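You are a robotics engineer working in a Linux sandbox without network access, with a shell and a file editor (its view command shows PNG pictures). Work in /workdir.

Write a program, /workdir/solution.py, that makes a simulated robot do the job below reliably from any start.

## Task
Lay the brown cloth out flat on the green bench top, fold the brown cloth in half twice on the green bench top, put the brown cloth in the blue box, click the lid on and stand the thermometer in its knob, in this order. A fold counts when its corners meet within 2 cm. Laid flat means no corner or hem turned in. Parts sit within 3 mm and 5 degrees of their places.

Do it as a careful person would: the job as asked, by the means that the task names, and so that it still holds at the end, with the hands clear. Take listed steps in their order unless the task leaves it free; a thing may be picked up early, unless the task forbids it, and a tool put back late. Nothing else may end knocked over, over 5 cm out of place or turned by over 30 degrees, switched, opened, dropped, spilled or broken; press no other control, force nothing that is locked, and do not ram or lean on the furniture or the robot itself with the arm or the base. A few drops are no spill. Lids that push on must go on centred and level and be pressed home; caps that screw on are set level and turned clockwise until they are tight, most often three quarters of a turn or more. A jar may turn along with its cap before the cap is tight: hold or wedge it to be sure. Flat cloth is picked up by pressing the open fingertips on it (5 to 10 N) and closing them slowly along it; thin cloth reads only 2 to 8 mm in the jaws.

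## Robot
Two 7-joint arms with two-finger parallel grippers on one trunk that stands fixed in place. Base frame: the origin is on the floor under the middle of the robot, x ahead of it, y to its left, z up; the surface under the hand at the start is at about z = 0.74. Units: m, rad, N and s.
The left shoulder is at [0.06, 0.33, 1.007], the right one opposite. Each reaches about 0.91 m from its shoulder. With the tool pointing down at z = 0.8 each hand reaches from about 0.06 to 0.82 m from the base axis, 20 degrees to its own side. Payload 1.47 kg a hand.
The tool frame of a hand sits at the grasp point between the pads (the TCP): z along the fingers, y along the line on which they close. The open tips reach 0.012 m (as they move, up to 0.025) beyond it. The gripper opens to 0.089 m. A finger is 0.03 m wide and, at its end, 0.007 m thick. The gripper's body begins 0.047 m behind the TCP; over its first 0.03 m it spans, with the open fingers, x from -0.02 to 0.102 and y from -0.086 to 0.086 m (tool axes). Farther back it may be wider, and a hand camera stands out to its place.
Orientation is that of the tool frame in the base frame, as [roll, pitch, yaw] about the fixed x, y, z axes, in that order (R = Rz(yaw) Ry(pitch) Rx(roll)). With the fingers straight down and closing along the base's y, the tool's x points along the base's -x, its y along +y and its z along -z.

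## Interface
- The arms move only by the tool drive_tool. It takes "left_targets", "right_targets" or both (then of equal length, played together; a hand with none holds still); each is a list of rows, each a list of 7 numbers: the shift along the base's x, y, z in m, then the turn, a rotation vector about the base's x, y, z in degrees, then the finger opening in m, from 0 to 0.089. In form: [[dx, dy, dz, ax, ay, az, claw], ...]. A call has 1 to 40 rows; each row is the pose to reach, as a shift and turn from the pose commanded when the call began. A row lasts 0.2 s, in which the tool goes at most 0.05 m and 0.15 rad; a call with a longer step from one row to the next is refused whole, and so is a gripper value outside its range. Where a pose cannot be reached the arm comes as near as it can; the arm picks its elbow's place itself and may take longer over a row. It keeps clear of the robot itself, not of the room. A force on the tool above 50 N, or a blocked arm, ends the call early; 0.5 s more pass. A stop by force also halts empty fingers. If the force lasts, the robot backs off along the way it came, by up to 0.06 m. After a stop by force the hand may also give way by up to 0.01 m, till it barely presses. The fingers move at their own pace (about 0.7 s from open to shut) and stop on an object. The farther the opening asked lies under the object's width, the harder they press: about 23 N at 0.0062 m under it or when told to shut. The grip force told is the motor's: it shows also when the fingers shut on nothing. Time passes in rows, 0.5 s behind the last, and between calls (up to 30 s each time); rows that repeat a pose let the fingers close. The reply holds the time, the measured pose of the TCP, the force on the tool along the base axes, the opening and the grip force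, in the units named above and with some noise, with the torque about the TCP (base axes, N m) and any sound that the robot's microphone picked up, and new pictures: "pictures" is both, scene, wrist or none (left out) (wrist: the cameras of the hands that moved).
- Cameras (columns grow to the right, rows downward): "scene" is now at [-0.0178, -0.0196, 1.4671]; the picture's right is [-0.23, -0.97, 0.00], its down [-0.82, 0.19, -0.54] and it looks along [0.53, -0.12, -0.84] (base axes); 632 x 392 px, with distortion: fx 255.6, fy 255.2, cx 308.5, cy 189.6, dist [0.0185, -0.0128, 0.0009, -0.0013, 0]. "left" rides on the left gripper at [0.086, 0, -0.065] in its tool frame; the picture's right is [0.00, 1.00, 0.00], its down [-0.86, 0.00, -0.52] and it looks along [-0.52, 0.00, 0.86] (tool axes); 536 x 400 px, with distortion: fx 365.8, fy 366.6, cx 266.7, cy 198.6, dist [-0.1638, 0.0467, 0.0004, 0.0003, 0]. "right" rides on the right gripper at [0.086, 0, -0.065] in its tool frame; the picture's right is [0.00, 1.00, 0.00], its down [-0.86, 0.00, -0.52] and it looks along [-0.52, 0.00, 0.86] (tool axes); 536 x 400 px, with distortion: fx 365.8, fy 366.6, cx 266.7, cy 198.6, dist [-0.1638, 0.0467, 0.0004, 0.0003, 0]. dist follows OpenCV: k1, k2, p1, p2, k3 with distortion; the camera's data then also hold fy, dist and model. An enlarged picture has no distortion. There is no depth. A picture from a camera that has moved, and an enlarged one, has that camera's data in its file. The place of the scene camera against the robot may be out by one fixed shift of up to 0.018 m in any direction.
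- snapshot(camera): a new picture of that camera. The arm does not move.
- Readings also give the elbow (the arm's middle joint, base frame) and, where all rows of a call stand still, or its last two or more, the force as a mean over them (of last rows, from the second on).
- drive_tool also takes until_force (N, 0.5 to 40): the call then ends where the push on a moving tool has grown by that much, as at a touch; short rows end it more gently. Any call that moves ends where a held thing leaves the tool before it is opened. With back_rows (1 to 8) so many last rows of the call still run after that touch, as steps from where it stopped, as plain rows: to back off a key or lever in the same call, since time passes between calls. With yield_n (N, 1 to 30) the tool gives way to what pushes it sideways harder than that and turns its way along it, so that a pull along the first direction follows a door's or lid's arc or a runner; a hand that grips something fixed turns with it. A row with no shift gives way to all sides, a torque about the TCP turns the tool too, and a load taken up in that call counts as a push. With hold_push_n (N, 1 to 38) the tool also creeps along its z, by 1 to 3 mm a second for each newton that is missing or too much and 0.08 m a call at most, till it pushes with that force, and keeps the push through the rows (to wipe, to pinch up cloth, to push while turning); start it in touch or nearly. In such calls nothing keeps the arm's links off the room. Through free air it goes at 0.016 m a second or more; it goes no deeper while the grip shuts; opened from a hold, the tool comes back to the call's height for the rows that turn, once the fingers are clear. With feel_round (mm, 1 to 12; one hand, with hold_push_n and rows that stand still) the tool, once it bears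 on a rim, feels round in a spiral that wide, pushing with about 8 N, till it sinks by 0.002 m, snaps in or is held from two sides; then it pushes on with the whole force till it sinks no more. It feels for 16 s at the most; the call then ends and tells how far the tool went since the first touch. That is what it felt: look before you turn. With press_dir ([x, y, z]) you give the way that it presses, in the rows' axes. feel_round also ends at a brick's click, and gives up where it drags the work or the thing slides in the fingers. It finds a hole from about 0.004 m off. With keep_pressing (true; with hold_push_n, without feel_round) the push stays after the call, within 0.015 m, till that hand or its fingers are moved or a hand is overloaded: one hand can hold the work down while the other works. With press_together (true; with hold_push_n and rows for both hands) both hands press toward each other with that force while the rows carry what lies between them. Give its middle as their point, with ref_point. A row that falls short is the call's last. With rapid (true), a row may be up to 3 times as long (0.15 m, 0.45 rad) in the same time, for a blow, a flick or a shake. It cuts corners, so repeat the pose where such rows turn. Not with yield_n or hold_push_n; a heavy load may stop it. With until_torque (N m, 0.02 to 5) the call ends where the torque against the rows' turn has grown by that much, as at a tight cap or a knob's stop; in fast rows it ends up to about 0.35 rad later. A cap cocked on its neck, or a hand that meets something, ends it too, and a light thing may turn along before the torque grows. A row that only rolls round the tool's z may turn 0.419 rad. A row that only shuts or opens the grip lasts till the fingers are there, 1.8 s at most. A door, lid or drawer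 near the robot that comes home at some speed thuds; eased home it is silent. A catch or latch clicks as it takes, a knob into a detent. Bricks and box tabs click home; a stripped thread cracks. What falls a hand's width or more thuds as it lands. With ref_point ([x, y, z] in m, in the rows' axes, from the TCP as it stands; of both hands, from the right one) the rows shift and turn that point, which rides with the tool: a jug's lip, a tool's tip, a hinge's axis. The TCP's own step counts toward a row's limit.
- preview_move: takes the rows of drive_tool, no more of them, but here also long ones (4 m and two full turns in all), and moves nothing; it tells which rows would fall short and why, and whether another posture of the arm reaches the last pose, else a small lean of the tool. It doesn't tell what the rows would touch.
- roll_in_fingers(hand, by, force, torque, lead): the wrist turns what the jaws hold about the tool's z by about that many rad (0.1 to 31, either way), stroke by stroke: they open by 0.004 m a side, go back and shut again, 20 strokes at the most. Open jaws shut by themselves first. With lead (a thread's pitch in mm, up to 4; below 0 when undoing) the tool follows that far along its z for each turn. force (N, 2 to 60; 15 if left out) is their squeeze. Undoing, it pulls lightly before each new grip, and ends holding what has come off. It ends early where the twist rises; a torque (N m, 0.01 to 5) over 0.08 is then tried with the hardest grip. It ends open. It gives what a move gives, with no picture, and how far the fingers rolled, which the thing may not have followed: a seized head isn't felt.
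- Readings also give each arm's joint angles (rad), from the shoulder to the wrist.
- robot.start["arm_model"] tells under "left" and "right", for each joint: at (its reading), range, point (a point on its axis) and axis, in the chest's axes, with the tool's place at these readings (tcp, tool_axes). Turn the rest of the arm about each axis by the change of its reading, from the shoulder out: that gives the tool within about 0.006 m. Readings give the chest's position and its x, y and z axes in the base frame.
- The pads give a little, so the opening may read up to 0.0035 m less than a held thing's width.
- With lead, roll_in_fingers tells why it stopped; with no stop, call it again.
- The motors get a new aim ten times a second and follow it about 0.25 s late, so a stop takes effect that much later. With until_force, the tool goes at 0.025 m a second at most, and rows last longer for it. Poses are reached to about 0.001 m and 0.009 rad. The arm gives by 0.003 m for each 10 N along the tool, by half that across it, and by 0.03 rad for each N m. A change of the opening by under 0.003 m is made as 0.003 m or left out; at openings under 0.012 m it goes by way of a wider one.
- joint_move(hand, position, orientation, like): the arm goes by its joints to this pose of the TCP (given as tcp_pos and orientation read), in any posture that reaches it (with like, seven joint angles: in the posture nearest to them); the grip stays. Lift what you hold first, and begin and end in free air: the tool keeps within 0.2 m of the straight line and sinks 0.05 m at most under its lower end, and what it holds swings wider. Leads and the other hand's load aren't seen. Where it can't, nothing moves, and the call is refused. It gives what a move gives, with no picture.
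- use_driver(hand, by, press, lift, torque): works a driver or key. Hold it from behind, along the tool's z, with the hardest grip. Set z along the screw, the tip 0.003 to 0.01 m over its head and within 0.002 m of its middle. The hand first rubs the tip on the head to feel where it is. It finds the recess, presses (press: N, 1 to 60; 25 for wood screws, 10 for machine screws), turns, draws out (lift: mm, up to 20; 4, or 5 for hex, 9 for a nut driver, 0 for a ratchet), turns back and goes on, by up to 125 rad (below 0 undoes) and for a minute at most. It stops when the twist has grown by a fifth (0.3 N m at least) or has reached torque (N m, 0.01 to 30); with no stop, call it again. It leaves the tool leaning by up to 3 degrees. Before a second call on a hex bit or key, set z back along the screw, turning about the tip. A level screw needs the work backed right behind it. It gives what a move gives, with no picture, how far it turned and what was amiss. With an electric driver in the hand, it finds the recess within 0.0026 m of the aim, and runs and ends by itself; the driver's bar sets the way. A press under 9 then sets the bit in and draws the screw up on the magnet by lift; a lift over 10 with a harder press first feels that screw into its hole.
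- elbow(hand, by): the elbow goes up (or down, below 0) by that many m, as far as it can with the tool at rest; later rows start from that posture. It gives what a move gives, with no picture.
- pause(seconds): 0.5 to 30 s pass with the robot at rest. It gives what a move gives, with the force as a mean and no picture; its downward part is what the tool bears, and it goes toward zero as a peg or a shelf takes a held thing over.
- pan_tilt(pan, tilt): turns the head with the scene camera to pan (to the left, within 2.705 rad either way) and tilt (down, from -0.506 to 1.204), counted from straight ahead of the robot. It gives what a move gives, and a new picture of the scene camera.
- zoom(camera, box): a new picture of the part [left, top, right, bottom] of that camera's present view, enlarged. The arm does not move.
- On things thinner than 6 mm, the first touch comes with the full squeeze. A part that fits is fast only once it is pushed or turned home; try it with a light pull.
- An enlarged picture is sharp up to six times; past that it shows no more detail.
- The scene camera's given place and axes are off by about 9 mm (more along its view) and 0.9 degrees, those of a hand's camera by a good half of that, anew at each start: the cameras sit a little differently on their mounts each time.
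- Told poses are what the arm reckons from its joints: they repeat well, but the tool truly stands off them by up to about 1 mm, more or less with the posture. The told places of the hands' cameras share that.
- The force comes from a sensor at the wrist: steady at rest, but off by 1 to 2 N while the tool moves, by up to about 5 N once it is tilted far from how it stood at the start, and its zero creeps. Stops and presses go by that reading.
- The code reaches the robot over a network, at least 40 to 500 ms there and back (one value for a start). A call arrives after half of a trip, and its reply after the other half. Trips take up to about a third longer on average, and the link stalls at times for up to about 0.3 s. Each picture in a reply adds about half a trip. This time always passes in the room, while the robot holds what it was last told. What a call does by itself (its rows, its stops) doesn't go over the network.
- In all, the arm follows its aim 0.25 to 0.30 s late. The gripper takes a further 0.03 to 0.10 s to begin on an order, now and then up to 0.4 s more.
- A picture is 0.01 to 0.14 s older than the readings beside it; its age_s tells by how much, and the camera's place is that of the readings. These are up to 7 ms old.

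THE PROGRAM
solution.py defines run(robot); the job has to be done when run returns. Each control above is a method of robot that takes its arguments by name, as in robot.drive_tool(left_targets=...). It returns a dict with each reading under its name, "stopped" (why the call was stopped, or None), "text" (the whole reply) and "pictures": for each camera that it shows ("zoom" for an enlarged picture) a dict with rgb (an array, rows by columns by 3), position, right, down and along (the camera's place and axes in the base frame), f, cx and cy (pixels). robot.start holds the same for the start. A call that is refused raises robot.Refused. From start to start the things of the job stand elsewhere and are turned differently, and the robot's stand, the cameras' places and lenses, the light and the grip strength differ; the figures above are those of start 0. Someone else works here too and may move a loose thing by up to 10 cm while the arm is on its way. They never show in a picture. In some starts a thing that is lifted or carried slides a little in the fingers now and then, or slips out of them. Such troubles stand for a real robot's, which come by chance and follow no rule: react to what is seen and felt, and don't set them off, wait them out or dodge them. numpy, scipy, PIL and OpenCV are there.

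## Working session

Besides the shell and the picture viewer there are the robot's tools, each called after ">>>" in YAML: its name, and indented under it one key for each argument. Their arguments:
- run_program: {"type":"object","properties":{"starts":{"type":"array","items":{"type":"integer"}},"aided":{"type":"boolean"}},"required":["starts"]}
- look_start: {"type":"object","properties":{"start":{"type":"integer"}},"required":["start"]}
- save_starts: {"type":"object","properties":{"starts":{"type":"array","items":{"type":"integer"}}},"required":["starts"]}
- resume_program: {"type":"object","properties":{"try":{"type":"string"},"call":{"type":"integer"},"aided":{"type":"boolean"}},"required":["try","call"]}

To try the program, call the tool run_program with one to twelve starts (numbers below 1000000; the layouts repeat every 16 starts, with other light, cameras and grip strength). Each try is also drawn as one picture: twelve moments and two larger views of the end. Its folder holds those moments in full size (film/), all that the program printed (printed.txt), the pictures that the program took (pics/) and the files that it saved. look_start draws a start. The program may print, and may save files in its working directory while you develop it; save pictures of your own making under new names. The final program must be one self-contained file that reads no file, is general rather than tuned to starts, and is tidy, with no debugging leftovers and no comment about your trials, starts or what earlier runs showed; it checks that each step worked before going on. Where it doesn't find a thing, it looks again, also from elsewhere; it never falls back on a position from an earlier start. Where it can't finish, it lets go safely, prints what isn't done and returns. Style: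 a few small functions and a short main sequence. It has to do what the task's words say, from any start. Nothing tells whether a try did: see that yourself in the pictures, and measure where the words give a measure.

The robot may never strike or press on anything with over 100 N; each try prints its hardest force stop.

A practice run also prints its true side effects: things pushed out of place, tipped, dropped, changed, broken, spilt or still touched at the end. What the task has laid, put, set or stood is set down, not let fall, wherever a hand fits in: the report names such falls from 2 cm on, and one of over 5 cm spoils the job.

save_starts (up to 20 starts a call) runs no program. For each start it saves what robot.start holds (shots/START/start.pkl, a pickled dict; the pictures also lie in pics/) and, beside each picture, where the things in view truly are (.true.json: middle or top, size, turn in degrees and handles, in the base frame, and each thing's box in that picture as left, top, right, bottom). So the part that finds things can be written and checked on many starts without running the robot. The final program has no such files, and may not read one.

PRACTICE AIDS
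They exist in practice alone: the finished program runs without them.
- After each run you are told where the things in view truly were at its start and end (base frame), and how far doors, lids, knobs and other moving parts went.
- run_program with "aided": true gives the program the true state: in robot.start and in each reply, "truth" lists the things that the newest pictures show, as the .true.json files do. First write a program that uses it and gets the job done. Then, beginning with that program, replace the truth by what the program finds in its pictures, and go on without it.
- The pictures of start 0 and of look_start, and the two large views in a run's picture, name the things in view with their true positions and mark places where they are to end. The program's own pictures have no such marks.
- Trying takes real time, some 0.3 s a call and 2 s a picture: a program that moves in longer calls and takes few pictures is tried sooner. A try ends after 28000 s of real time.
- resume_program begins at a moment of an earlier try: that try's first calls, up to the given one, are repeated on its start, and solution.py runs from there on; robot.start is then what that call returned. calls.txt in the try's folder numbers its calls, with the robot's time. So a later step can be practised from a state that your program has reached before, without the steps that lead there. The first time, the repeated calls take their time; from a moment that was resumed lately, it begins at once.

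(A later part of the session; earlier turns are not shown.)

```bash
cd /workdir; cat dev/job.py; cat dev/fold.py
```

```text
# ------------------------------------------------------------------ the job

def work_place(world):
    """The middle of a square for the spread cloth, beside the box and clear of the stand."""
    middle = np.array([max(0.3, world.bench[:, 0].min() + 0.035), world.box[1] + 0.2]) + CLOTH / 2
    for _ in range(10):
        middle[0] += 0.01 * (gap(slab(np.r_[middle, 0], CLOTH, 0), solid("stand", world.stand)) < 0.035)
    return middle


def free_place(world, start, outline, obstacles):
    """The place nearest to the start at which outline(place) is on the bench, clear of (obstacle, distance) pairs."""
    def cost(place):
        crowded = sum(max(0, distance - gap(outline(place), obstacle)) for obstacle, distance in obstacles)
        return 50 * crowded + np.linalg.norm(place[:2] - start[:2]) + abs(place[2] - start[2]) / 1000

    places = [start + [dx, dy, turn] for dx in np.arange(-0.12, 0.2, 0.02) for dy in np.arange(0, 0.4, 0.02)
              for turn in {0, -wrapped(start[2], 90)}]
    return min((p for p in places if inset(world, outline(p)).min() > 0.005 and 0.24 < stretch_of("left", p) < 0.7), key=cost)


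def make_room(rig, world):
    """Moves the thermometer and the lid aside where they are in the cloth's way."""
    world.middle = work_place(world)
    locate(rig, world, "lid")
    stand, thermometer = small_things(rig, world)
    swept = slab(np.r_[world.middle, 0], (CLOTH + 0.24, CLOTH + 0.06), 0)
    if gap(thermometer, swept) < 0:
        hand, seen = find_thermometer(rig, world, "left")
        place = free_place(world, np.r_[seen.middle[:2], 0], lambda p: rings(at(p, 0), [(0, 0.05)]),
                           [(swept, 0.04), (stand, 0.015), (solid("lid", world.lid), 0.015)])
        move_thermometer(rig, world, hand, seen, place, upright=False)
        stand, thermometer = small_things(rig, world)
        if gap(thermometer, swept) < 0:
            raise Failed("the thermometer is still in the way")
    needed = slab(np.r_[world.middle + [0.02, 0], 0], CLOTH + 0.12, 0)
    if gap(solid("lid", world.lid), needed) < 0:
        place = free_place(world, world.lid, lambda p: solid("lid", p), [(needed, 0.015), (stand, 0.025), (thermometer, 0.025)])
        dbg("lid to", place)  #DBG
        shift_lid(rig, world, place)
        if gap(solid("lid", world.lid), needed) < -0.03:
            raise Failed("the lid is still in the way")


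FOLDING = [first_fold, second_fold, box_cloth]


def corner_is_out(rig, cloth, corner, slack):
    """Whether a corner that looks blunt only curls up: seen from the cloth's middle it then reaches its place."""
    hand = min(SIDE, key=lambda h: stretch_of(h, corner))
    pose = eye_pose(hand, at(corner, BENCH), 0.2, wrist_yaw(hand, heading(corner - cloth.middle)))
    view = look_from(rig, hand, [above(hand, pose), pose])
    rig.park(hand)
    dbg("   CURL", corner, np.linalg.norm(cloth_outline(view) - corner, axis=1).min().round(4), cloth.blunt)  #DBG
    return (grown(view.mask("brown"), -1) & view.region(rings(at(corner, BENCH), [(0, 0.008 + slack)]))).any()


def lies_flat(rig, cloth, slack):
    return (abs(cloth.sides - FULL).max() < 0.012 + slack and max(cloth.dent, cloth.bulge / 2, cloth.blunt.max() / 3) < 0.008 + slack
            and all(corner_is_out(rig, cloth, corner, slack) for corner in cloth.corners[cloth.blunt > 0.008 + slack]))


def folds_shown(cloth, slack):
    """How many neat folds the outline shows; 0 for anything else."""
    short, long = sorted((cloth.sides[::2], cloth.sides[1::2]), key=sum)
    if abs(short - 0.159).max() < 0.014 + slack and max(cloth.dent, cloth.bulge) < 0.015 + slack:
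        if abs(long - FULL).max() < 0.017 + slack:
            return 1
        if long.max() < 0.178 + slack:
            return 2
    return 0


def lies_packed(cloth):
    return cloth.boxed > 0.99 and abs(cloth.sides - 0.155).max() < 0.035 and max(cloth.dent, cloth.bulge) < 0.02


def next_move(rig, cloth, last, slack):
    """The move that follows the last one, now that the cloth lies like this."""
    if cloth.boxed > 0.05:
        return unpack
    if last in (spread_once, first_fold) and lies_flat(rig, cloth, slack):
        return first_fold
    if last in (first_fold, second_fold) and folds_shown(cloth, slack) == 1:
        return second_fold
    if folds_shown(cloth, slack) == 2: dbg("   STAGGER", stagger(cloth))  #DBG
    if folds_shown(cloth, slack) == 2 and (last is box_cloth or last is second_fold and stagger(cloth) < 0.022 + slack / 2):
        return box_cloth
    return spread_once


def pack_cloth(rig, world):
    """Spreads the cloth, folds it twice and lays it in the box; spreads it anew where a fold doesn't come out neat."""
    move, area, world.let_go, world.scraped, world.fussy, world.misses = None, 0, [], [], 99, 0
    for count in range(P["rounds"]):
        cloth = see_cloth(rig, world)
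        if move is box_cloth and lies_packed(cloth):
            return
        if _time.time() - _T0 > P["limit"]: break  #DBG
        last, move = move, next_move(rig, cloth, move, 0.0003 * np.clip(count - 8, 0, 20))
        world.misses = (world.misses + 1) * (move is last)
        if world.misses > 3 and move in FOLDING:
            move = spread_once
        world.shun, area = 0.1 if cloth.area > area + 0.0004 else 1.0, cloth.area
        dbg("STAGE", FOLDING.index(move) if move in FOLDING else -1 - (move is unpack), "real %d" % (_time.time() - _T0)); dbg_state(rig, world)  #DBG
        P["pics"] = P["film"] and move in FOLDING[1:]  #DBG
        try:
            move(rig, world, cloth)
        except Failed as trouble:
            dbg("FAILED", trouble)  #DBG
            put_cloth_down(rig, world, move is spread_once and not cloth.spread)
        if move is spread_once:
            world.let_go = [rig.pose(hand).pos[:2] for hand in SIDE]
        rig.park()
    raise Failed("the cloth does not come out neat")


def put_cloth_down(rig, world, heap):
    """After a mishap, a heap or a lifted cloth that one hand still holds is drawn out; else it is only let go."""
    for hand in SIDE:
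        if rig.grip[hand] == 0 and holds(rig, hand) and (heap or rig.pose(hand).pos[2] > BENCH + 0.1):
            with contextlib.suppress(Failed):
                return trail_out(rig, world, hand)
    let_go(rig)


def let_go(rig):
    """Lowers what the hands still hold till it rests, and opens the fingers."""
    shut = [hand for hand in SIDE if rig.grip[hand] == 0]
    lowered = {hand: rig.pose(hand).but(pos=at(rig.pose(hand).pos, BENCH + TIP)) for hand in shut if holds(rig, hand)}
    if lowered:
        rig.move(lowered, step=0.01, until_force=3)
    if shut:
        rig.move({hand: rig.pose(hand).but(grip=rig.width(hand) + 0.025) for hand in shut}, rest=2)


def persist(rig, world, step, tries):
    """Does a step, starting it over where it fails; tells whether it got done."""
    for _ in range(tries):
        try:
            step(rig, world)
            rig.park()
            dbg("DONE", step.__name__, "real %d" % (_time.time() - _T0)); dbg_state(rig, world)  #DBG
            return True
        except (Failed, rig.robot.Refused) as trouble:
            print("Trouble:", trouble)
            dbg("FAILED", trouble)  #DBG
            let_go(rig)
            rig.park()
    return False



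def first_fold(rig, world, cloth):
    """Lifts the cloth by its middle line, so that the halves hang together, and lays them down."""
    goal = 0 if world.held_far else 175
    left, right = side_middles(cloth, direction(115 if goal > 90 else 65))
    bar, way = unit(left - right), direction(wrapped(goal, 180) + 90)
    shear = np.subtract(*side_middles(cloth, -across(bar))) @ bar
    bar = unit(left - right + max(shear / 2, shear - 0.002) * across(bar))
    turn, half = wrapped(goal - heading(bar)), np.linalg.norm(left - right) / 2 - 0.016
    nips = {h: nip((left + right) / 2 + SIDE[h] * half * bar + np.sign(turn) * P["off"] * across(bar), across(bar), turn=turn) for h in SIDE}
    dbg("   SHEAR %.4f" % shear, goal)  #DBG
    aim(world, nips)
    hover(rig, nips, cloth)
    pinch(rig, nips)
    hang, top = Hang(rig, nips, turn), BENCH + 0.175
    end = np.maximum([0.48, 0.076], [world.bench[:, 0].min() + 0.185, solid("box", world.box)[:, 1].max() + 0.264])
    start = end - way * 0.235
    hang.lift(start, top)
    hang.tauten(start, top, 0.0)
    hang.lay(start, end, 0.14, 0.007)
    slip_off(rig, {h: 0.035 * way for h in SIDE})


def scoop(edge, inward, yaw, bite, lean, rock):
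    """A grip on an edge: one finger holds the cloth down, the other pushes the edge till it stands up between them."""
    jaw = bite + 0.012
    n = nip(edge + (bite - jaw / 2) * inward, inward, jaw, slide=jaw / 2 * inward, rock=rock * inward, plies=-1)
    n.pose = Pose([0, 0, 0], yaw, lean * inward, jaw).placing([0, 0, TIP], at(n.point, BENCH + 0.002))
    return n


def unbend(rig, ways, slip, stroke, height=0.0):
    """Lets go of a standing edge so that it falls outward, and brushes it flat."""
    roots = {h: rig.pose(h).point([0, 0, TIP])[:2] for h in ways}
    slip_off(rig, {h: slip * way for h, way in ways.items()})
    if P.get("pics"): rig.look("right"); dbg_cloth("off")  #DBG
    brush(rig, {h: (roots[h] - 0.03 * way, way) for h, way in ways.items()}, stroke, height)


def has_all_plies(rig, hand, inward):
    """Whether the bench is bare where the edge lay that this hand has just peeled up."""
    view = View(rig.last["pictures"][hand], hand, rig.mounts[hand])
    beside = np.r_[rig.pose(hand).point([-0.018, 0, TIP])[:2] - 0.028 * inward, heading(inward)]
    dbg("   LEFT", hand, "%.2f" % view.mask("brown")[view.region(slab(beside, (0.02, 0.024), BENCH))].mean())  #DBG
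    return holds(rig, hand, 2) and view.mask("brown")[view.region(slab(beside, (0.02, 0.024), BENCH))].mean() < 0.15


def scoop_up(rig, nips, cloth, bite, force):
    """Takes these grips and peels the edge up a little; puts it back if a ply stays on the bench."""
    hover(rig, nips, cloth)
    pinch(rig, nips, [force])
    held = {h: rig.pose(h) for h in nips}
    rig.go({h: held[h].moved(at(0.02 * n.closing, 0.015)) for h, n in nips.items()}, step=0.012, rest=2, pictures="wrist")
    dbg_cloth("held")  #DBG
    if not all(has_all_plies(rig, h, n.closing) for h, n in nips.items()):
        rig.go({h: [pose, pose.but(pos=at(pose.pos, BENCH + TIP + 0.008))] for h, pose in held.items()}, step=0.012)
        unbend(rig, {h: -n.closing for h, n in nips.items()}, bite - 0.01, bite + 0.036)
        raise Failed("a ply stays on the bench")


def second_fold(rig, world, cloth):
    """Takes the far end by its corners and lays it over onto the near end."""
    near, far = (dict(zip(SIDE, sorted(pair, key=lambda corner: -corner[1])))
                 for pair in cloth.corners[np.argsort(cloth.corners[:, 0])].reshape(2, 2, 2))
    way, inward = (across(unit(end["left"] - end["right"])) for end in (near, far))
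    bite, insets = P["bite"] + 0.006 * world.misses, {"left": 0.016, "right": 0.02}
    nips = {h: scoop(far[h] + insets[h] * SIDE[h] * across(inward), inward, wrist_yaw(h, heading(-inward) - 90 * SIDE[h]), bite, 3.2, 4)
            for h in SIDE}
    scoop_up(rig, nips, cloth, bite, 8)
    turn = wrapped(heading(way) - heading(inward))
    for n in nips.values():
        n.turn = turn
    hang = Hang(rig, nips, turn, lean_apart=False)
    end = near["right"] - (hang.half + 0.002 + insets["right"]) * across(way) - (bite - 0.004) * way
    hang.through(*[(hang.middle + k * (end - hang.middle), BENCH + rise, k) for k, rise in
                   ((0.37, 0.1), (0.54, 0.1), (0.89, 0.035), (1, 0.009))], step=0.015)
    dbg_cloth("laid")  #DBG
    unbend(rig, {h: way for h in SIDE}, bite + 0.005, bite + 0.038)


def box_cloth(rig, world, cloth):
    """Takes the folded cloth by its open end and draws it over the rim into the box."""
    locate(rig, world, "box")
    edge, opposite = side_middles(cloth, direction(180))
    inward, way, half, aside = unit(opposite - edge), direction(wrapped(world.box[2], 90) - 90), 0.08, P["aside"]
    bite, lean = P["grips"][world.misses % 4]
    turn = wrapped(heading(-way) - heading(inward))
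    yaw = min((wrist_yaw("right", heading(inward) + flip) for flip in (90, -90)), key=lambda yaw: abs(yaw + turn / 2 + 120))
    n = scoop(edge - aside * across(inward), inward, yaw, bite, lean, 0)
    n.turn = turn
    scoop_up(rig, {"right": n}, cloth, bite, 12)
    hang, middle, length = Hang(rig, {"right": n}), world.box[:2] + aside * across(way), 2 * half - bite
    hang.lift(middle - (0.12 + half) * way, BENCH + length + 0.06)
    dbg_cloth("hung")  #DBG
    hang.through((middle - 0.06 * way, BENCH + length * 0.8 + 0.055), (middle + 0.02 * way, BENCH + 0.11),
                 (middle + (half + 0.014 - bite) * way, BENCH + BOX_FILL + 0.012), step=0.02)
    dbg_cloth("laid")  #DBG
    unbend(rig, {"right": way}, bite - 0.018, bite + 0.028, BOX_FILL)
```

```bash
cd /workdir; cat dev/cloth.py
```

```text
# ------------------------------------------------------------------ handling the cloth

CLOTH = 0.32
TIP = 0.025            # how far nearly shut fingertips reach beyond the TCP


def see_cloth(rig, world):
    """The cloth's shape in an enlarged scene picture, with the share of it that shows in the box."""
    def find(scene):
        brown = scene.mask("brown") & grown(scene.region([at(p, BENCH) for p in world.bench]), 8)
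        points = scene.on_plane(largest(brown, 100, "cloth"), BENCH)
        view = rig.zoom(scene, [at(p, BENCH) for d in range(0, 360, 90) for p in points + 0.025 * direction(d)])
        brown = grown(view.mask("brown"), -2) & view.region([at(p, BENCH) for p in points])
        boxed = (brown & view.region(slab(world.box, 0.222, BENCH + BOX_RIM))).sum() / (brown.sum() + 1)
        line = cloth_outline(view, BENCH + (BOX_FILL + 0.004) * (boxed > 0.5))
        return SimpleNamespace(**vars(shape_of(view, line)), boxed=boxed)

    cloth = search(rig, find)
    dbg_cloth(); dbg_save("cloth", (cloth.view, cloth.line, TRUTH.get("brown cloth")))  #DBG
    dbg("   SEEN sides", cloth.sides, "blunt %.4f dent %.4f bulge %.4f area %.3f boxed %.2f" % (cloth.blunt.max(), cloth.dent, cloth.bulge, cloth.area / CLOTH ** 2, cloth.boxed))  #DBG
    return cloth


def footprint(pose):
    """The hand and its camera, seen from above, as points round their outline."""
    half = 0.048 + pose.grip / 2
    shape = [(-0.04, -0.03), (-0.02, -half), (0.02, -half), (0.112, -0.025), (0.112, 0.025), (0.02, half),
             (-0.02, half), (-0.04, 0.03)]
    return pose.rot.apply([(x, y, -0.07) for x, y in shape])[:, :2] + pose.pos[:2]


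def nip(point, closing, jaw=0.036, turn=0.0, slide=(0, 0), rock=(0, 0), again=(0, 0), plies=2):
    """A pinch: where, along which line and how wide; how the hand is to turn later, slides and rocks as it shuts and
    shifts for another try; and how many plies it has to catch."""
    return SimpleNamespace(point=point, closing=closing, jaw=jaw, turn=turn, slide=np.array(slide, float), rock=np.array(rock, float),
                           again=np.array(again, float), plies=plies, aside=np.zeros(2), pose=None)


def waiting(pose, lean):
    """The pose in which a hand that has pinched leans out of the other one's way."""
    return pose.but(lean=lean, grip=0.0).placing([0, 0, TIP], pose.point([0, 0, TIP]) + 0.025 * UP) if lean.any() else pose


def tilted(hand, point, yaw, jaw):
    """The pose with both fingertips on the bench at this point, tilted about the closing line as the reach calls for."""
    share = direction(yaw + 180) @ unit(point - SHOULDER[hand])
    tilt = np.clip(max(stretch_of(hand, point) - 0.7, 0) / 0.0043 / share, -60, 60)
    return leaning(at(point, BENCH + abs(tilt) / 4500), yaw, tilt, jaw, TIP), tilt


def aim(world, nips):
    """Gives each pinch its pose, turned off its line no more than clearance needs; returns a cost."""
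    box = solid("box", world.box)
    options = []
    for hand, n in nips.items():
        options.append([])
        for off, flip in itertools.product((0, 15, -15, 30, -30, 45, -45, 90), (90, -90)):
            pose, tilt = tilted(hand, n.point, wrist_yaw(hand, heading(n.closing) + flip + off), n.jaw)
            twist = max(abs(yaw - 150 * SIDE[hand]) for yaw in (pose.yaw, pose.yaw + n.turn))
            cost = abs(off) / 45 + abs(pose.yaw + n.turn - 90 * SIDE[hand]) / 400 + max(0, twist - 160) / 5
            cost += abs(tilt) / 60 + max(0, tilt - 33, -tilt - 12)
            room = min(gap(footprint(p), box) for p in (pose, waiting(pose, n.aside)))
            options[-1].append((cost + 200 * max(0, 0.012 - room), pose, footprint(waiting(pose, n.aside))))

    def total(choice):
        near = gap(choice[0][2], choice[1][2]) if len(choice) > 1 else 1
        return sum(c[0] for c in choice) + 200 * max(0, 0.012 - near)

    best = min(itertools.product(*options), key=total)
    for n, (_, pose, _) in zip(nips.values(), best):
        n.pose = pose
    return total(best)


def press(rig, strokes, force, rows, **options):
    """Keeps the fingertips pressed down while each hand goes from its first pose to its second, by these parts."""
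    rig.call("drive_tool", hold_push_n=force, press_dir=[0, 0, -1], **options,
             pictures="wrist" if P.get("pics") else "none",  #DBG
             **{h + "_targets": [rig.row(start, start.toward(end, part)) for part in rows] for h, (start, end) in strokes.items()})
    rig.grip.update({h: end.grip for h, (_, end) in strokes.items()})


def holds(rig, hand, plies=1):
    return rig.width(hand) > 0.0009 * plies


def hover(rig, nips, cloth=None):
    """Brings the hands over their pinches; makes sure that the cloth, if given, still lies as it was seen."""
    rig.go({h: [above(h, n.pose), n.pose.moved([0, 0, 0.04])] for h, n in nips.items()})
    if cloth:
        scene = rig.look("scene")
        known = grown(scene.region([at(p, BENCH) for p in cloth.line]), 3)
        near = scene.region(slab(np.r_[cloth.line.mean(0), 0], CLOTH + 0.15, BENCH))
        stray = grown(scene.mask("brown") & near & ~known, -1).sum()
        dbg("   stray", stray); dbg_cloth("hover")  #DBG
        if stray > 40:
            raise Failed("the cloth has been moved")


def pinch(rig, nips, forces=(8, 10, 10)):
    """Presses the open fingertips on the cloth, closes them along it and lifts; tries again where too little stays."""
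    grips = {h: (n.pose, n.slide) for h, n in nips.items()}
    for force in forces:
        rig.go({h: [pose.moved(dz * UP) for dz in (0.025, 0.005)] for h, (pose, _) in grips.items()}, step=0.012)
        press(rig, {h: (pose, pose) for h, (pose, _) in grips.items()}, force, [0] * 7)
        count = 12 if any(slide.any() for _, slide in grips.values()) else 7
        press(rig, {h: (pose, pose.but(lean=pose.lean + nips[h].rock, grip=0.0).placing([0, 0, TIP], pose.point([0, 0, TIP]) + at(slide, 0)))
                    for h, (pose, slide) in grips.items()}, force, np.r_[1:count + 1, count] / count)
        rig.move({h: rig.pose(h).moved(0.02 * UP) for h in grips}, step=0.012, rest=1,
                 pictures="wrist" if P.get("pics") else "none",  #DBG
                 )
        grips = {h: (pose.moved(at(slide + nips[h].again, 0), grip=pose.grip + 0.006), np.zeros(2))
                 for h, (pose, slide) in grips.items() if not holds(rig, h, nips[h].plies)}
        if not grips:
            return
    raise Failed("the fingers do not catch the cloth")


class Hang:
    """The cloth hanging from the hands that have pinched it; it is moved by the middle between their fingertips."""

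    def __init__(self, rig, nips, turn=0.0, lean_apart=True):
        self.rig, self.nips, self.turn, self.lean_apart = rig, nips, turn, lean_apart and len(nips) > 1
        self.yaws = {h: rig.pose(h).yaw for h in nips}
        self.middle = np.mean(self.tips(), axis=0)
        self.sides = {h: heading(tip - self.middle) for h, tip in zip(nips, self.tips())}
        self.half = np.linalg.norm(self.tips()[0] - self.middle) - 0.002

    def tips(self):
        return [self.rig.pose(h).point([0, 0, TIP])[:2] for h in self.nips]

    def poses(self, xy, z, part=1.0, slack=0.0):
        """The hands' poses with this part of the turn made; where they are close, they lean apart."""
        poses, apart = {}, np.clip(500 * (0.09 - self.half), 0, 20) * self.lean_apart
        for hand, n in self.nips.items():
            side = direction(self.sides[hand] + part * self.turn)
            tip = at(xy + (self.half - slack) * side, z)
            lean = reach_lean(hand, tip + [0, 0, TIP]) - apart * side
            poses[hand] = Pose(tip, self.yaws[hand] + part * n.turn, lean, 0.0).placing([0, 0, TIP], tip)
        return poses

    def through(self, *steps, **options):
        """Moves through these steps, and makes sure that every hand still holds the cloth."""
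        poses = [self.poses(*step) for step in steps]
        self.rig.go({h: [p[h] for p in poses] for h in self.nips}, **options,
                    pictures="both" if P.get("pics") else "none",  #DBG
                    )
        if not all(holds(self.rig, h) for h in self.nips):
            raise Failed("the cloth has slipped out of the fingers")

    def lift(self, goal, z):
        """Lifts straight up at first, then goes on toward the goal while it turns; far out the hands leave slack."""
        low, slack = min(z - 0.04, BENCH + 0.14), np.clip(self.half - 0.1, 0, 0.012) * (z > BENCH + 0.25)
        self.through(*[(self.middle + k * (goal - self.middle), low + min(1, 1.5 * k) * (z - low), k, k * slack)
                       for k in (0, 0.25, 0.5, 0.75, 1)], step=0.025, rest=2)

    def tauten(self, xy, z, widest, part=1.0):
        """Draws the hands apart till the cloth between them is taut; tells whether they felt that."""
        self.half = max(widest, self.half + 0.006)
        taut = self.rig.move(self.poses(xy, z, part), step=0.003, until_force=1.6)
        self.half = np.linalg.norm(np.subtract(*self.tips())) / 2 - 0.002
        dbg("half", self.half)  #DBG
        return bool(taut)

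    def lay(self, start, end, length, height):
        """Sweeps the lower edge onto the bench at `start`, so that it trails, and lays the rest down toward `end`."""
        way, drag = unit(end - start), np.linalg.norm(end - start) - length
        sweep = min(0.035, drag / 2)
        self.through((start + way * 0.005, BENCH + length + 0.003), (start + way * 2.4 * sweep, BENCH + length - sweep),
                     (end - way * 0.035, BENCH + height + 0.015), (end, BENCH + height), step=0.02)


def lay_out(rig, world, nips, turn, over_edge):
    """Lifts the pinched cloth till it hangs, and lays it down toward the robot, or away from it: then it is let down
    in front of the bench first and drawn up over the edge, which peels off what is tucked under."""
    hang, top = Hang(rig, nips, turn), BENCH + 0.315
    end = world.middle + [0.125 if over_edge else -0.125, 0]
    start = np.array([world.bench[:, 0].min() - 0.035, min(end[1], world.stand[1] - 0.22)]) if over_edge else end + [0.39, 0]
    while start[0] > end[0] + 0.31 and any(stretch_of(h, p.pos) > 0.755 for h, p in hang.poses(start, top).items()):
        start[0] -= 0.01
    taut = False
    if hang.half < 0.09:
        hang.through((hang.middle, BENCH + 0.12, 0), step=0.025, rest=2)
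        taut = hang.tauten(hang.middle, BENCH + 0.12, 0.095, 0)
    hang.lift(start, top)
    if not taut:
        hang.tauten(start, top, 0.125 if all(n.free for n in nips.values()) else 0.14)
    if over_edge:
        hang.through((start, BENCH + 0.025), (start + [0.09, 0], BENCH + 0.02), (end - [0.035, 0], BENCH + 0.02),
                     (end, BENCH + 0.012), step=0.025)
    else:
        hang.lay(start, end, 0.28, 0.012)


def brush(rig, strokes, length, height=0.0):
    """From each (start, way) one finger holds the cloth down while the other, a little raised, strokes along the way."""
    paths = {}
    for hand, (start, way) in strokes.items():
        yaw = min((wrist_yaw(hand, heading(way) + side) for side in (90, -90)),
                  key=lambda yaw: abs(yaw - rig.pose(hand).yaw) + 0.1 * abs(yaw - 90 * SIDE[hand]))
        pose = Pose([0, 0, 0], yaw, 3 * way, 0.012).placing([0, 0, TIP], at(start, BENCH + height + 0.01))
        paths[hand] = pose, pose.moved(at(way * (length - 0.012) / 2, 0), grip=length)
    rig.go({h: [pose.moved(0.04 * UP), pose.moved(0.015 * UP)] for h, (pose, _) in paths.items()}, step=0.015)
    rig.go({h: pose for h, (pose, _) in paths.items()}, step=0.008)
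    press(rig, paths, 5, np.r_[[0] * 6, np.linspace(0, 1, 14)])
    rig.go({h: rig.pose(h).moved(0.05 * UP) for h in paths}, step=0.02,
           pictures="wrist" if P.get("pics") else "none",  #DBG
           )


def smooth_out(rig, nips):
    """Undoes the pinches, drawing the cloth outward; only on a free corner do the fingers press, lest they crease it."""
    down = {h: rig.pose(h).but(pos=at(rig.pose(h).pos, BENCH + TIP + (0 if n.free and not holds(rig, h, 4) else 0.012)))
            for h, n in nips.items()}
    outward = {h: -Rot.from_euler("z", n.turn, degrees=True).apply(at(n.inward * (n.jaw / 2 + 0.002), 0)) for h, n in nips.items()}
    rig.go({h: [down[h]] + [down[h].moved(k * outward[h], grip=min(1, 0.2 + k) * n.jaw) for k in np.arange(1, 7) / 6]
            for h, n in nips.items()}, step=0.006, rest=1)
    dbg("   smooth", [rig.force(h)[2] for h in nips])  #DBG
    rig.go({h: rig.pose(h).moved(0.06 * UP) for h in nips}, step=0.02)


def slip_off(rig, shifts):
    """Opens the fingers a little and draws them off the standing crease, so that it falls their way."""
    poses = {h: rig.pose(h).but(grip=0.018) for h in shifts}
    rig.go(poses, rest=2,
           pictures="wrist" if P.get("pics") else "none",  #DBG
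           )
    rig.move({h: [p.moved(at(shifts[h], 0.004)), p.moved(at(shifts[h], 0.05))] for h, p in poses.items()}, step=0.012)


# ------------------------------------------------------------------ spreading and folding

def corner_nip(tip, hem, slide):
    """A pinch on the diagonal of a free corner."""
    inward = unit(tip.ahead + tip.behind)
    n = nip(tip.pos + 0.037 * inward, across(inward), slide=slide * 0.018 * inward, again=0.004 * inward)
    n.hem, n.inward, n.free = hem, inward, True
    return n


def hem_nip(edge, hem, inward, slide):
    """A pinch just inside a hem, closing along it."""
    n = nip(edge + 0.014 * inward, hem, 0.04, slide=slide * 0.012 * hem, again=0.012 * inward)
    n.hem, n.inward, n.free = hem, hem, False
    return n


def heap_ends(cloth):
    """Pairs of pinches at tips of a heap, each with how unlike the two ends of one hem they look."""
    line, hull = cloth.line, cv2.convexHull(np.float32(cloth.line))

    def end(tip, sense):
        if tip.doubt < 1 and abs(tip.ahead @ tip.behind) < 0.45:
            return corner_nip(tip, tip.ahead if sense > 0 else tip.behind, False)
        before, edge, after = (line[(tip.index + sense * k) % len(line)] for k in (10, 20, 30))
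        return hem_nip(edge, unit(after - before), sense * across(unit(after - before)), False)

    for a, b in itertools.permutations(cloth.tips, 2):
        between = np.arange(a.index, a.index + (b.index - a.index) % len(line)) % len(line)
        notch = max(cv2.pointPolygonTest(hull, (float(x), float(y)), True) for x, y in line[between])
        if len(between) * SPACING < 0.45:
            yield (min(a.doubt, 1.8) + min(b.doubt, 1.8) + 8 * abs(len(between) * SPACING - 0.29) + 60 * notch
                   + 6 * cloth.rough[between].mean(), end(a, 1), end(b, -1))


def square_ends(world, cloth):
    """Pairs of pinches on each side of a spread cloth, with how many more lays would be needed after theirs."""
    square, runs = square_round(cloth, world.scraped), np.arange(0, FULL, 0.005)
    hems = [unit(square[k - 3] - square[k]) for k in range(4)]

    def nearest(corner, hem):
        distances = np.linalg.norm((corner + runs[:, None] * hem)[:, None] - cloth.line, axis=2)
        return distances.min(1), distances.argmin(1)

    def end(corner, hem, inward, lack):
        depth, index = nearest(corner, hem)
        options = [(0.4 + 8 * runs[k] + 60 * max(depth[k - 4:k + 5].max() - lack, 0) + cloth.rough[index[k - 4:k + 5]].mean(),
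                    hem_nip(cloth.line[index[k]], hem, inward, True)) for k in range(7, 28)]
        options += [(0.55 * tip.doubt + 8 * abs((tip.pos - corner) @ hem) + 60 * max((tip.pos - corner) @ inward - lack - 0.01, 0),
                     corner_nip(tip, hem, True)) for tip in cloth.tips
                    if abs(tip.ahead @ tip.behind) < 0.5 and unit(tip.ahead + tip.behind) @ unit(hem + inward) > 0.9]
        return min(options, key=lambda option: option[0])

    lacks = [np.median(nearest(corner, hem)[0]) for corner, hem in zip(square, hems)]
    tucked = np.clip((np.array(lacks) - 0.005) / 0.01, 0, 1)
    blunt = np.clip([(-inside(cloth, corner) - 0.009) / 0.01 for corner in square], 0, 1)
    dbg("   tucked", [int(heading(-across(h))) for h in hems], np.round(lacks, 3), blunt.round(1), "scraped", np.round(world.scraped))  #DBG
    for k, hem in enumerate(hems):
        (first, a), (second, b) = end(square[k], hem, across(hem), lacks[k]), end(square[k - 3], -hem, across(hem), lacks[k])
        one, other = (max(tucked[side], blunt[corner] - tucked[k]) for side, corner in ((k - 1, k), (k - 3, k - 3)))
        more = max(2 * tucked[k], one + other) + one * other
        yield 0.5 * (first + second) + 1.5 * more + 0.7 * is_scraped(world, across(hem)) - 8 * lacks[k - 2], a, b


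def is_scraped(world, outward):
    """Whether the hem that faces this way has been drawn over the bench's edge."""
    return any(abs(wrapped(angle - heading(outward))) < 45 for angle in world.scraped)


def hem_plans(world, cloth):
    """Ways to take the cloth by both ends of one hem, as (cost, pinches, turn, over the edge), the likeliest first."""
    pairs = [(cost + 6, a, b) for cost, a, b in heap_ends(cloth)] + (list(square_ends(world, cloth)) if cloth.spread else [])
    plans = []
    for cost, *ends in pairs:
        cost += sum(world.shun for n in ends for p in world.let_go if np.linalg.norm(n.point - p) < 0.05)
        span = ends[0].point - ends[1].point
        if np.linalg.norm(span) < 0.09:
            continue
        for hands, over_edge in ((("left", "right"), False), (("right", "left"), True)):
            nips = {h: SimpleNamespace(**vars(n)) for h, n in zip(hands, ends)}
            turn = wrapped(90 - heading(nips["left"].point - nips["right"].point))
            for h, n in nips.items():
                n.turn = turn + wrapped(-90 * SIDE[h] - heading(n.hem) - turn)
            if np.linalg.norm(span) < 0.175:
                nips["left"].aside = 25 * unit(nips["right"].point - nips["left"].point)
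            if abs(turn) < 115 and max(stretch_of(h, n.point) for h, n in nips.items()) < 0.84:
                plans.append((cost + abs(turn) / 400 - over_edge * (5 if cloth.spread else 0.5), nips, turn, over_edge))
    plans = [(cost + aim(world, nips), nips, *rest) for cost, nips, *rest in sorted(plans, key=lambda p: p[0])[:7]]
    return sorted(plans, key=lambda p: p[0])


def trail_out(rig, world, hand):
    """Lets the cloth hang from this hand alone and draws it down across the work place."""
    other = "left" if hand == "right" else "right"
    rig.move({other: rig.pose(other).but(grip=0.03)}, rest=2)
    rig.park(other)
    hang, half = Hang(rig, {hand: nip(None, None)}), np.array([0.15, 0.15 * SIDE[hand]])
    hang.through((hang.middle, max(rig.pose(hand).pos[2], BENCH + 0.2)), (world.middle + 0.5 * half, BENCH + 0.44),
                 (world.middle + 1.1 * half, BENCH + 0.41), (world.middle - half, BENCH + 0.015), step=0.03)
    slip_off(rig, {hand: -0.1 * half})
    world.fussy, world.scraped = 99, []


def draw_out(rig, world, hand, n, pose):
    """Comes down on the cloth by feel, pinches it and lays it out at the work place."""
    rig.go({hand: [above(hand, pose), pose.but(pos=at(pose.pos, BENCH + 0.135))]})
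    rig.move({hand: pose}, step=0.01, until_force=4)
    n.pose = rig.pose(hand)
    pinch(rig, {hand: n})
    trail_out(rig, world, hand)


def fetch(rig, world, cloth):
    """Takes a cloth that offers no hem by one of its tips."""
    options = []
    for tip, hand in itertools.product(cloth.tips, SIDE):
        inward = unit(tip.ahead + tip.behind)
        nips = {hand: nip(tip.pos + 0.03 * inward, across(inward), 0.04, again=0.012 * inward)}
        options.append((aim(world, nips) + tip.doubt + 20 * max(0, stretch_of(hand, tip.pos) - 0.68), hand, nips[hand]))
    _, hand, n = min(options, key=lambda option: option[0])
    draw_out(rig, world, hand, n, n.pose.but(lean=reach_lean(hand, n.pose.pos)).placing([0, 0, TIP], at(n.point, BENCH)))


def unpack(rig, world, cloth):
    """Takes an untidy cloth out of the box again, if it can by a point well inside the walls."""
    locate(rig, world, "box")
    scene, level = rig.look("scene"), BENCH + BOX_FILL
    depth = cv2.distanceTransform(np.uint8(scene.mask("brown")), cv2.DIST_L2, 3) * scene.region(slab(world.box, 0.11, level))
    if depth.max() < 3:
        return fetch(rig, world, cloth)
    point = scene.on_plane(np.unravel_index(depth.argmax(), depth.shape)[::-1], level)[0]
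    pose = Pose(at(point, level + TIP - 0.004), wrapped(world.box[2], 90) - 90, grip=0.04)
    draw_out(rig, world, "right", nip(point, None), pose)


def turns(nips):
    """The groups in which the hands pinch: together, or one after the other where they are close."""
    return [{hand: nips[hand]} for hand in SIDE] if nips["left"].aside.any() else [nips]


def can_pinch(rig, nips):
    paths = {hand: [rig.pose(hand)] for hand in nips}
    for group, (hand, n) in itertools.product(turns(nips), nips.items()):
        paths[hand] += [above(hand, n.pose), waiting(n.pose, n.aside)] if hand in group else paths[hand][-1:] * 2
    return rig.reaches({hand: path[1:] for hand, path in paths.items()})


def spread_once(rig, world, cloth):
    """Hangs the cloth from a hem and lays it out."""
    plans = hem_plans(world, cloth)
    dbg("plans", [(round(float(c), 2), n["left"].point, n["right"].point, int(t), w) for c, n, t, w in plans[:3]])  #DBG
    for cost, nips, turn, over_edge in plans:
        if cost < world.fussy and can_pinch(rig, nips):
            break
    else:
        return fetch(rig, world, cloth)
    world.fussy = 13
    dbg("   TAKE", {h: (n.point, n.jaw, int(n.turn)) for h, n in nips.items()}, over_edge)  #DBG
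    for group in turns(nips):
        hover(rig, group, cloth)
        pinch(rig, group)
        cloth = None
        if len(group) == 1 and "left" in group:
            rig.go({"left": waiting(rig.pose("left").moved(-0.015 * UP), nips["left"].aside)})
    lay_out(rig, world, nips, turn, over_edge)
    world.scraped, world.held_far = [180] * over_edge, over_edge
    smooth_out(rig, nips)


def side_middles(cloth, toward):
    """The middles of the cloth's side that faces this way, and of the opposite one."""
    middles = (cloth.corners + np.roll(cloth.corners, -1, 0)) / 2
    first = np.argmax((middles - cloth.middle) @ toward / np.linalg.norm(middles - cloth.middle, axis=1))
    return middles[first], middles[first - 2]
```

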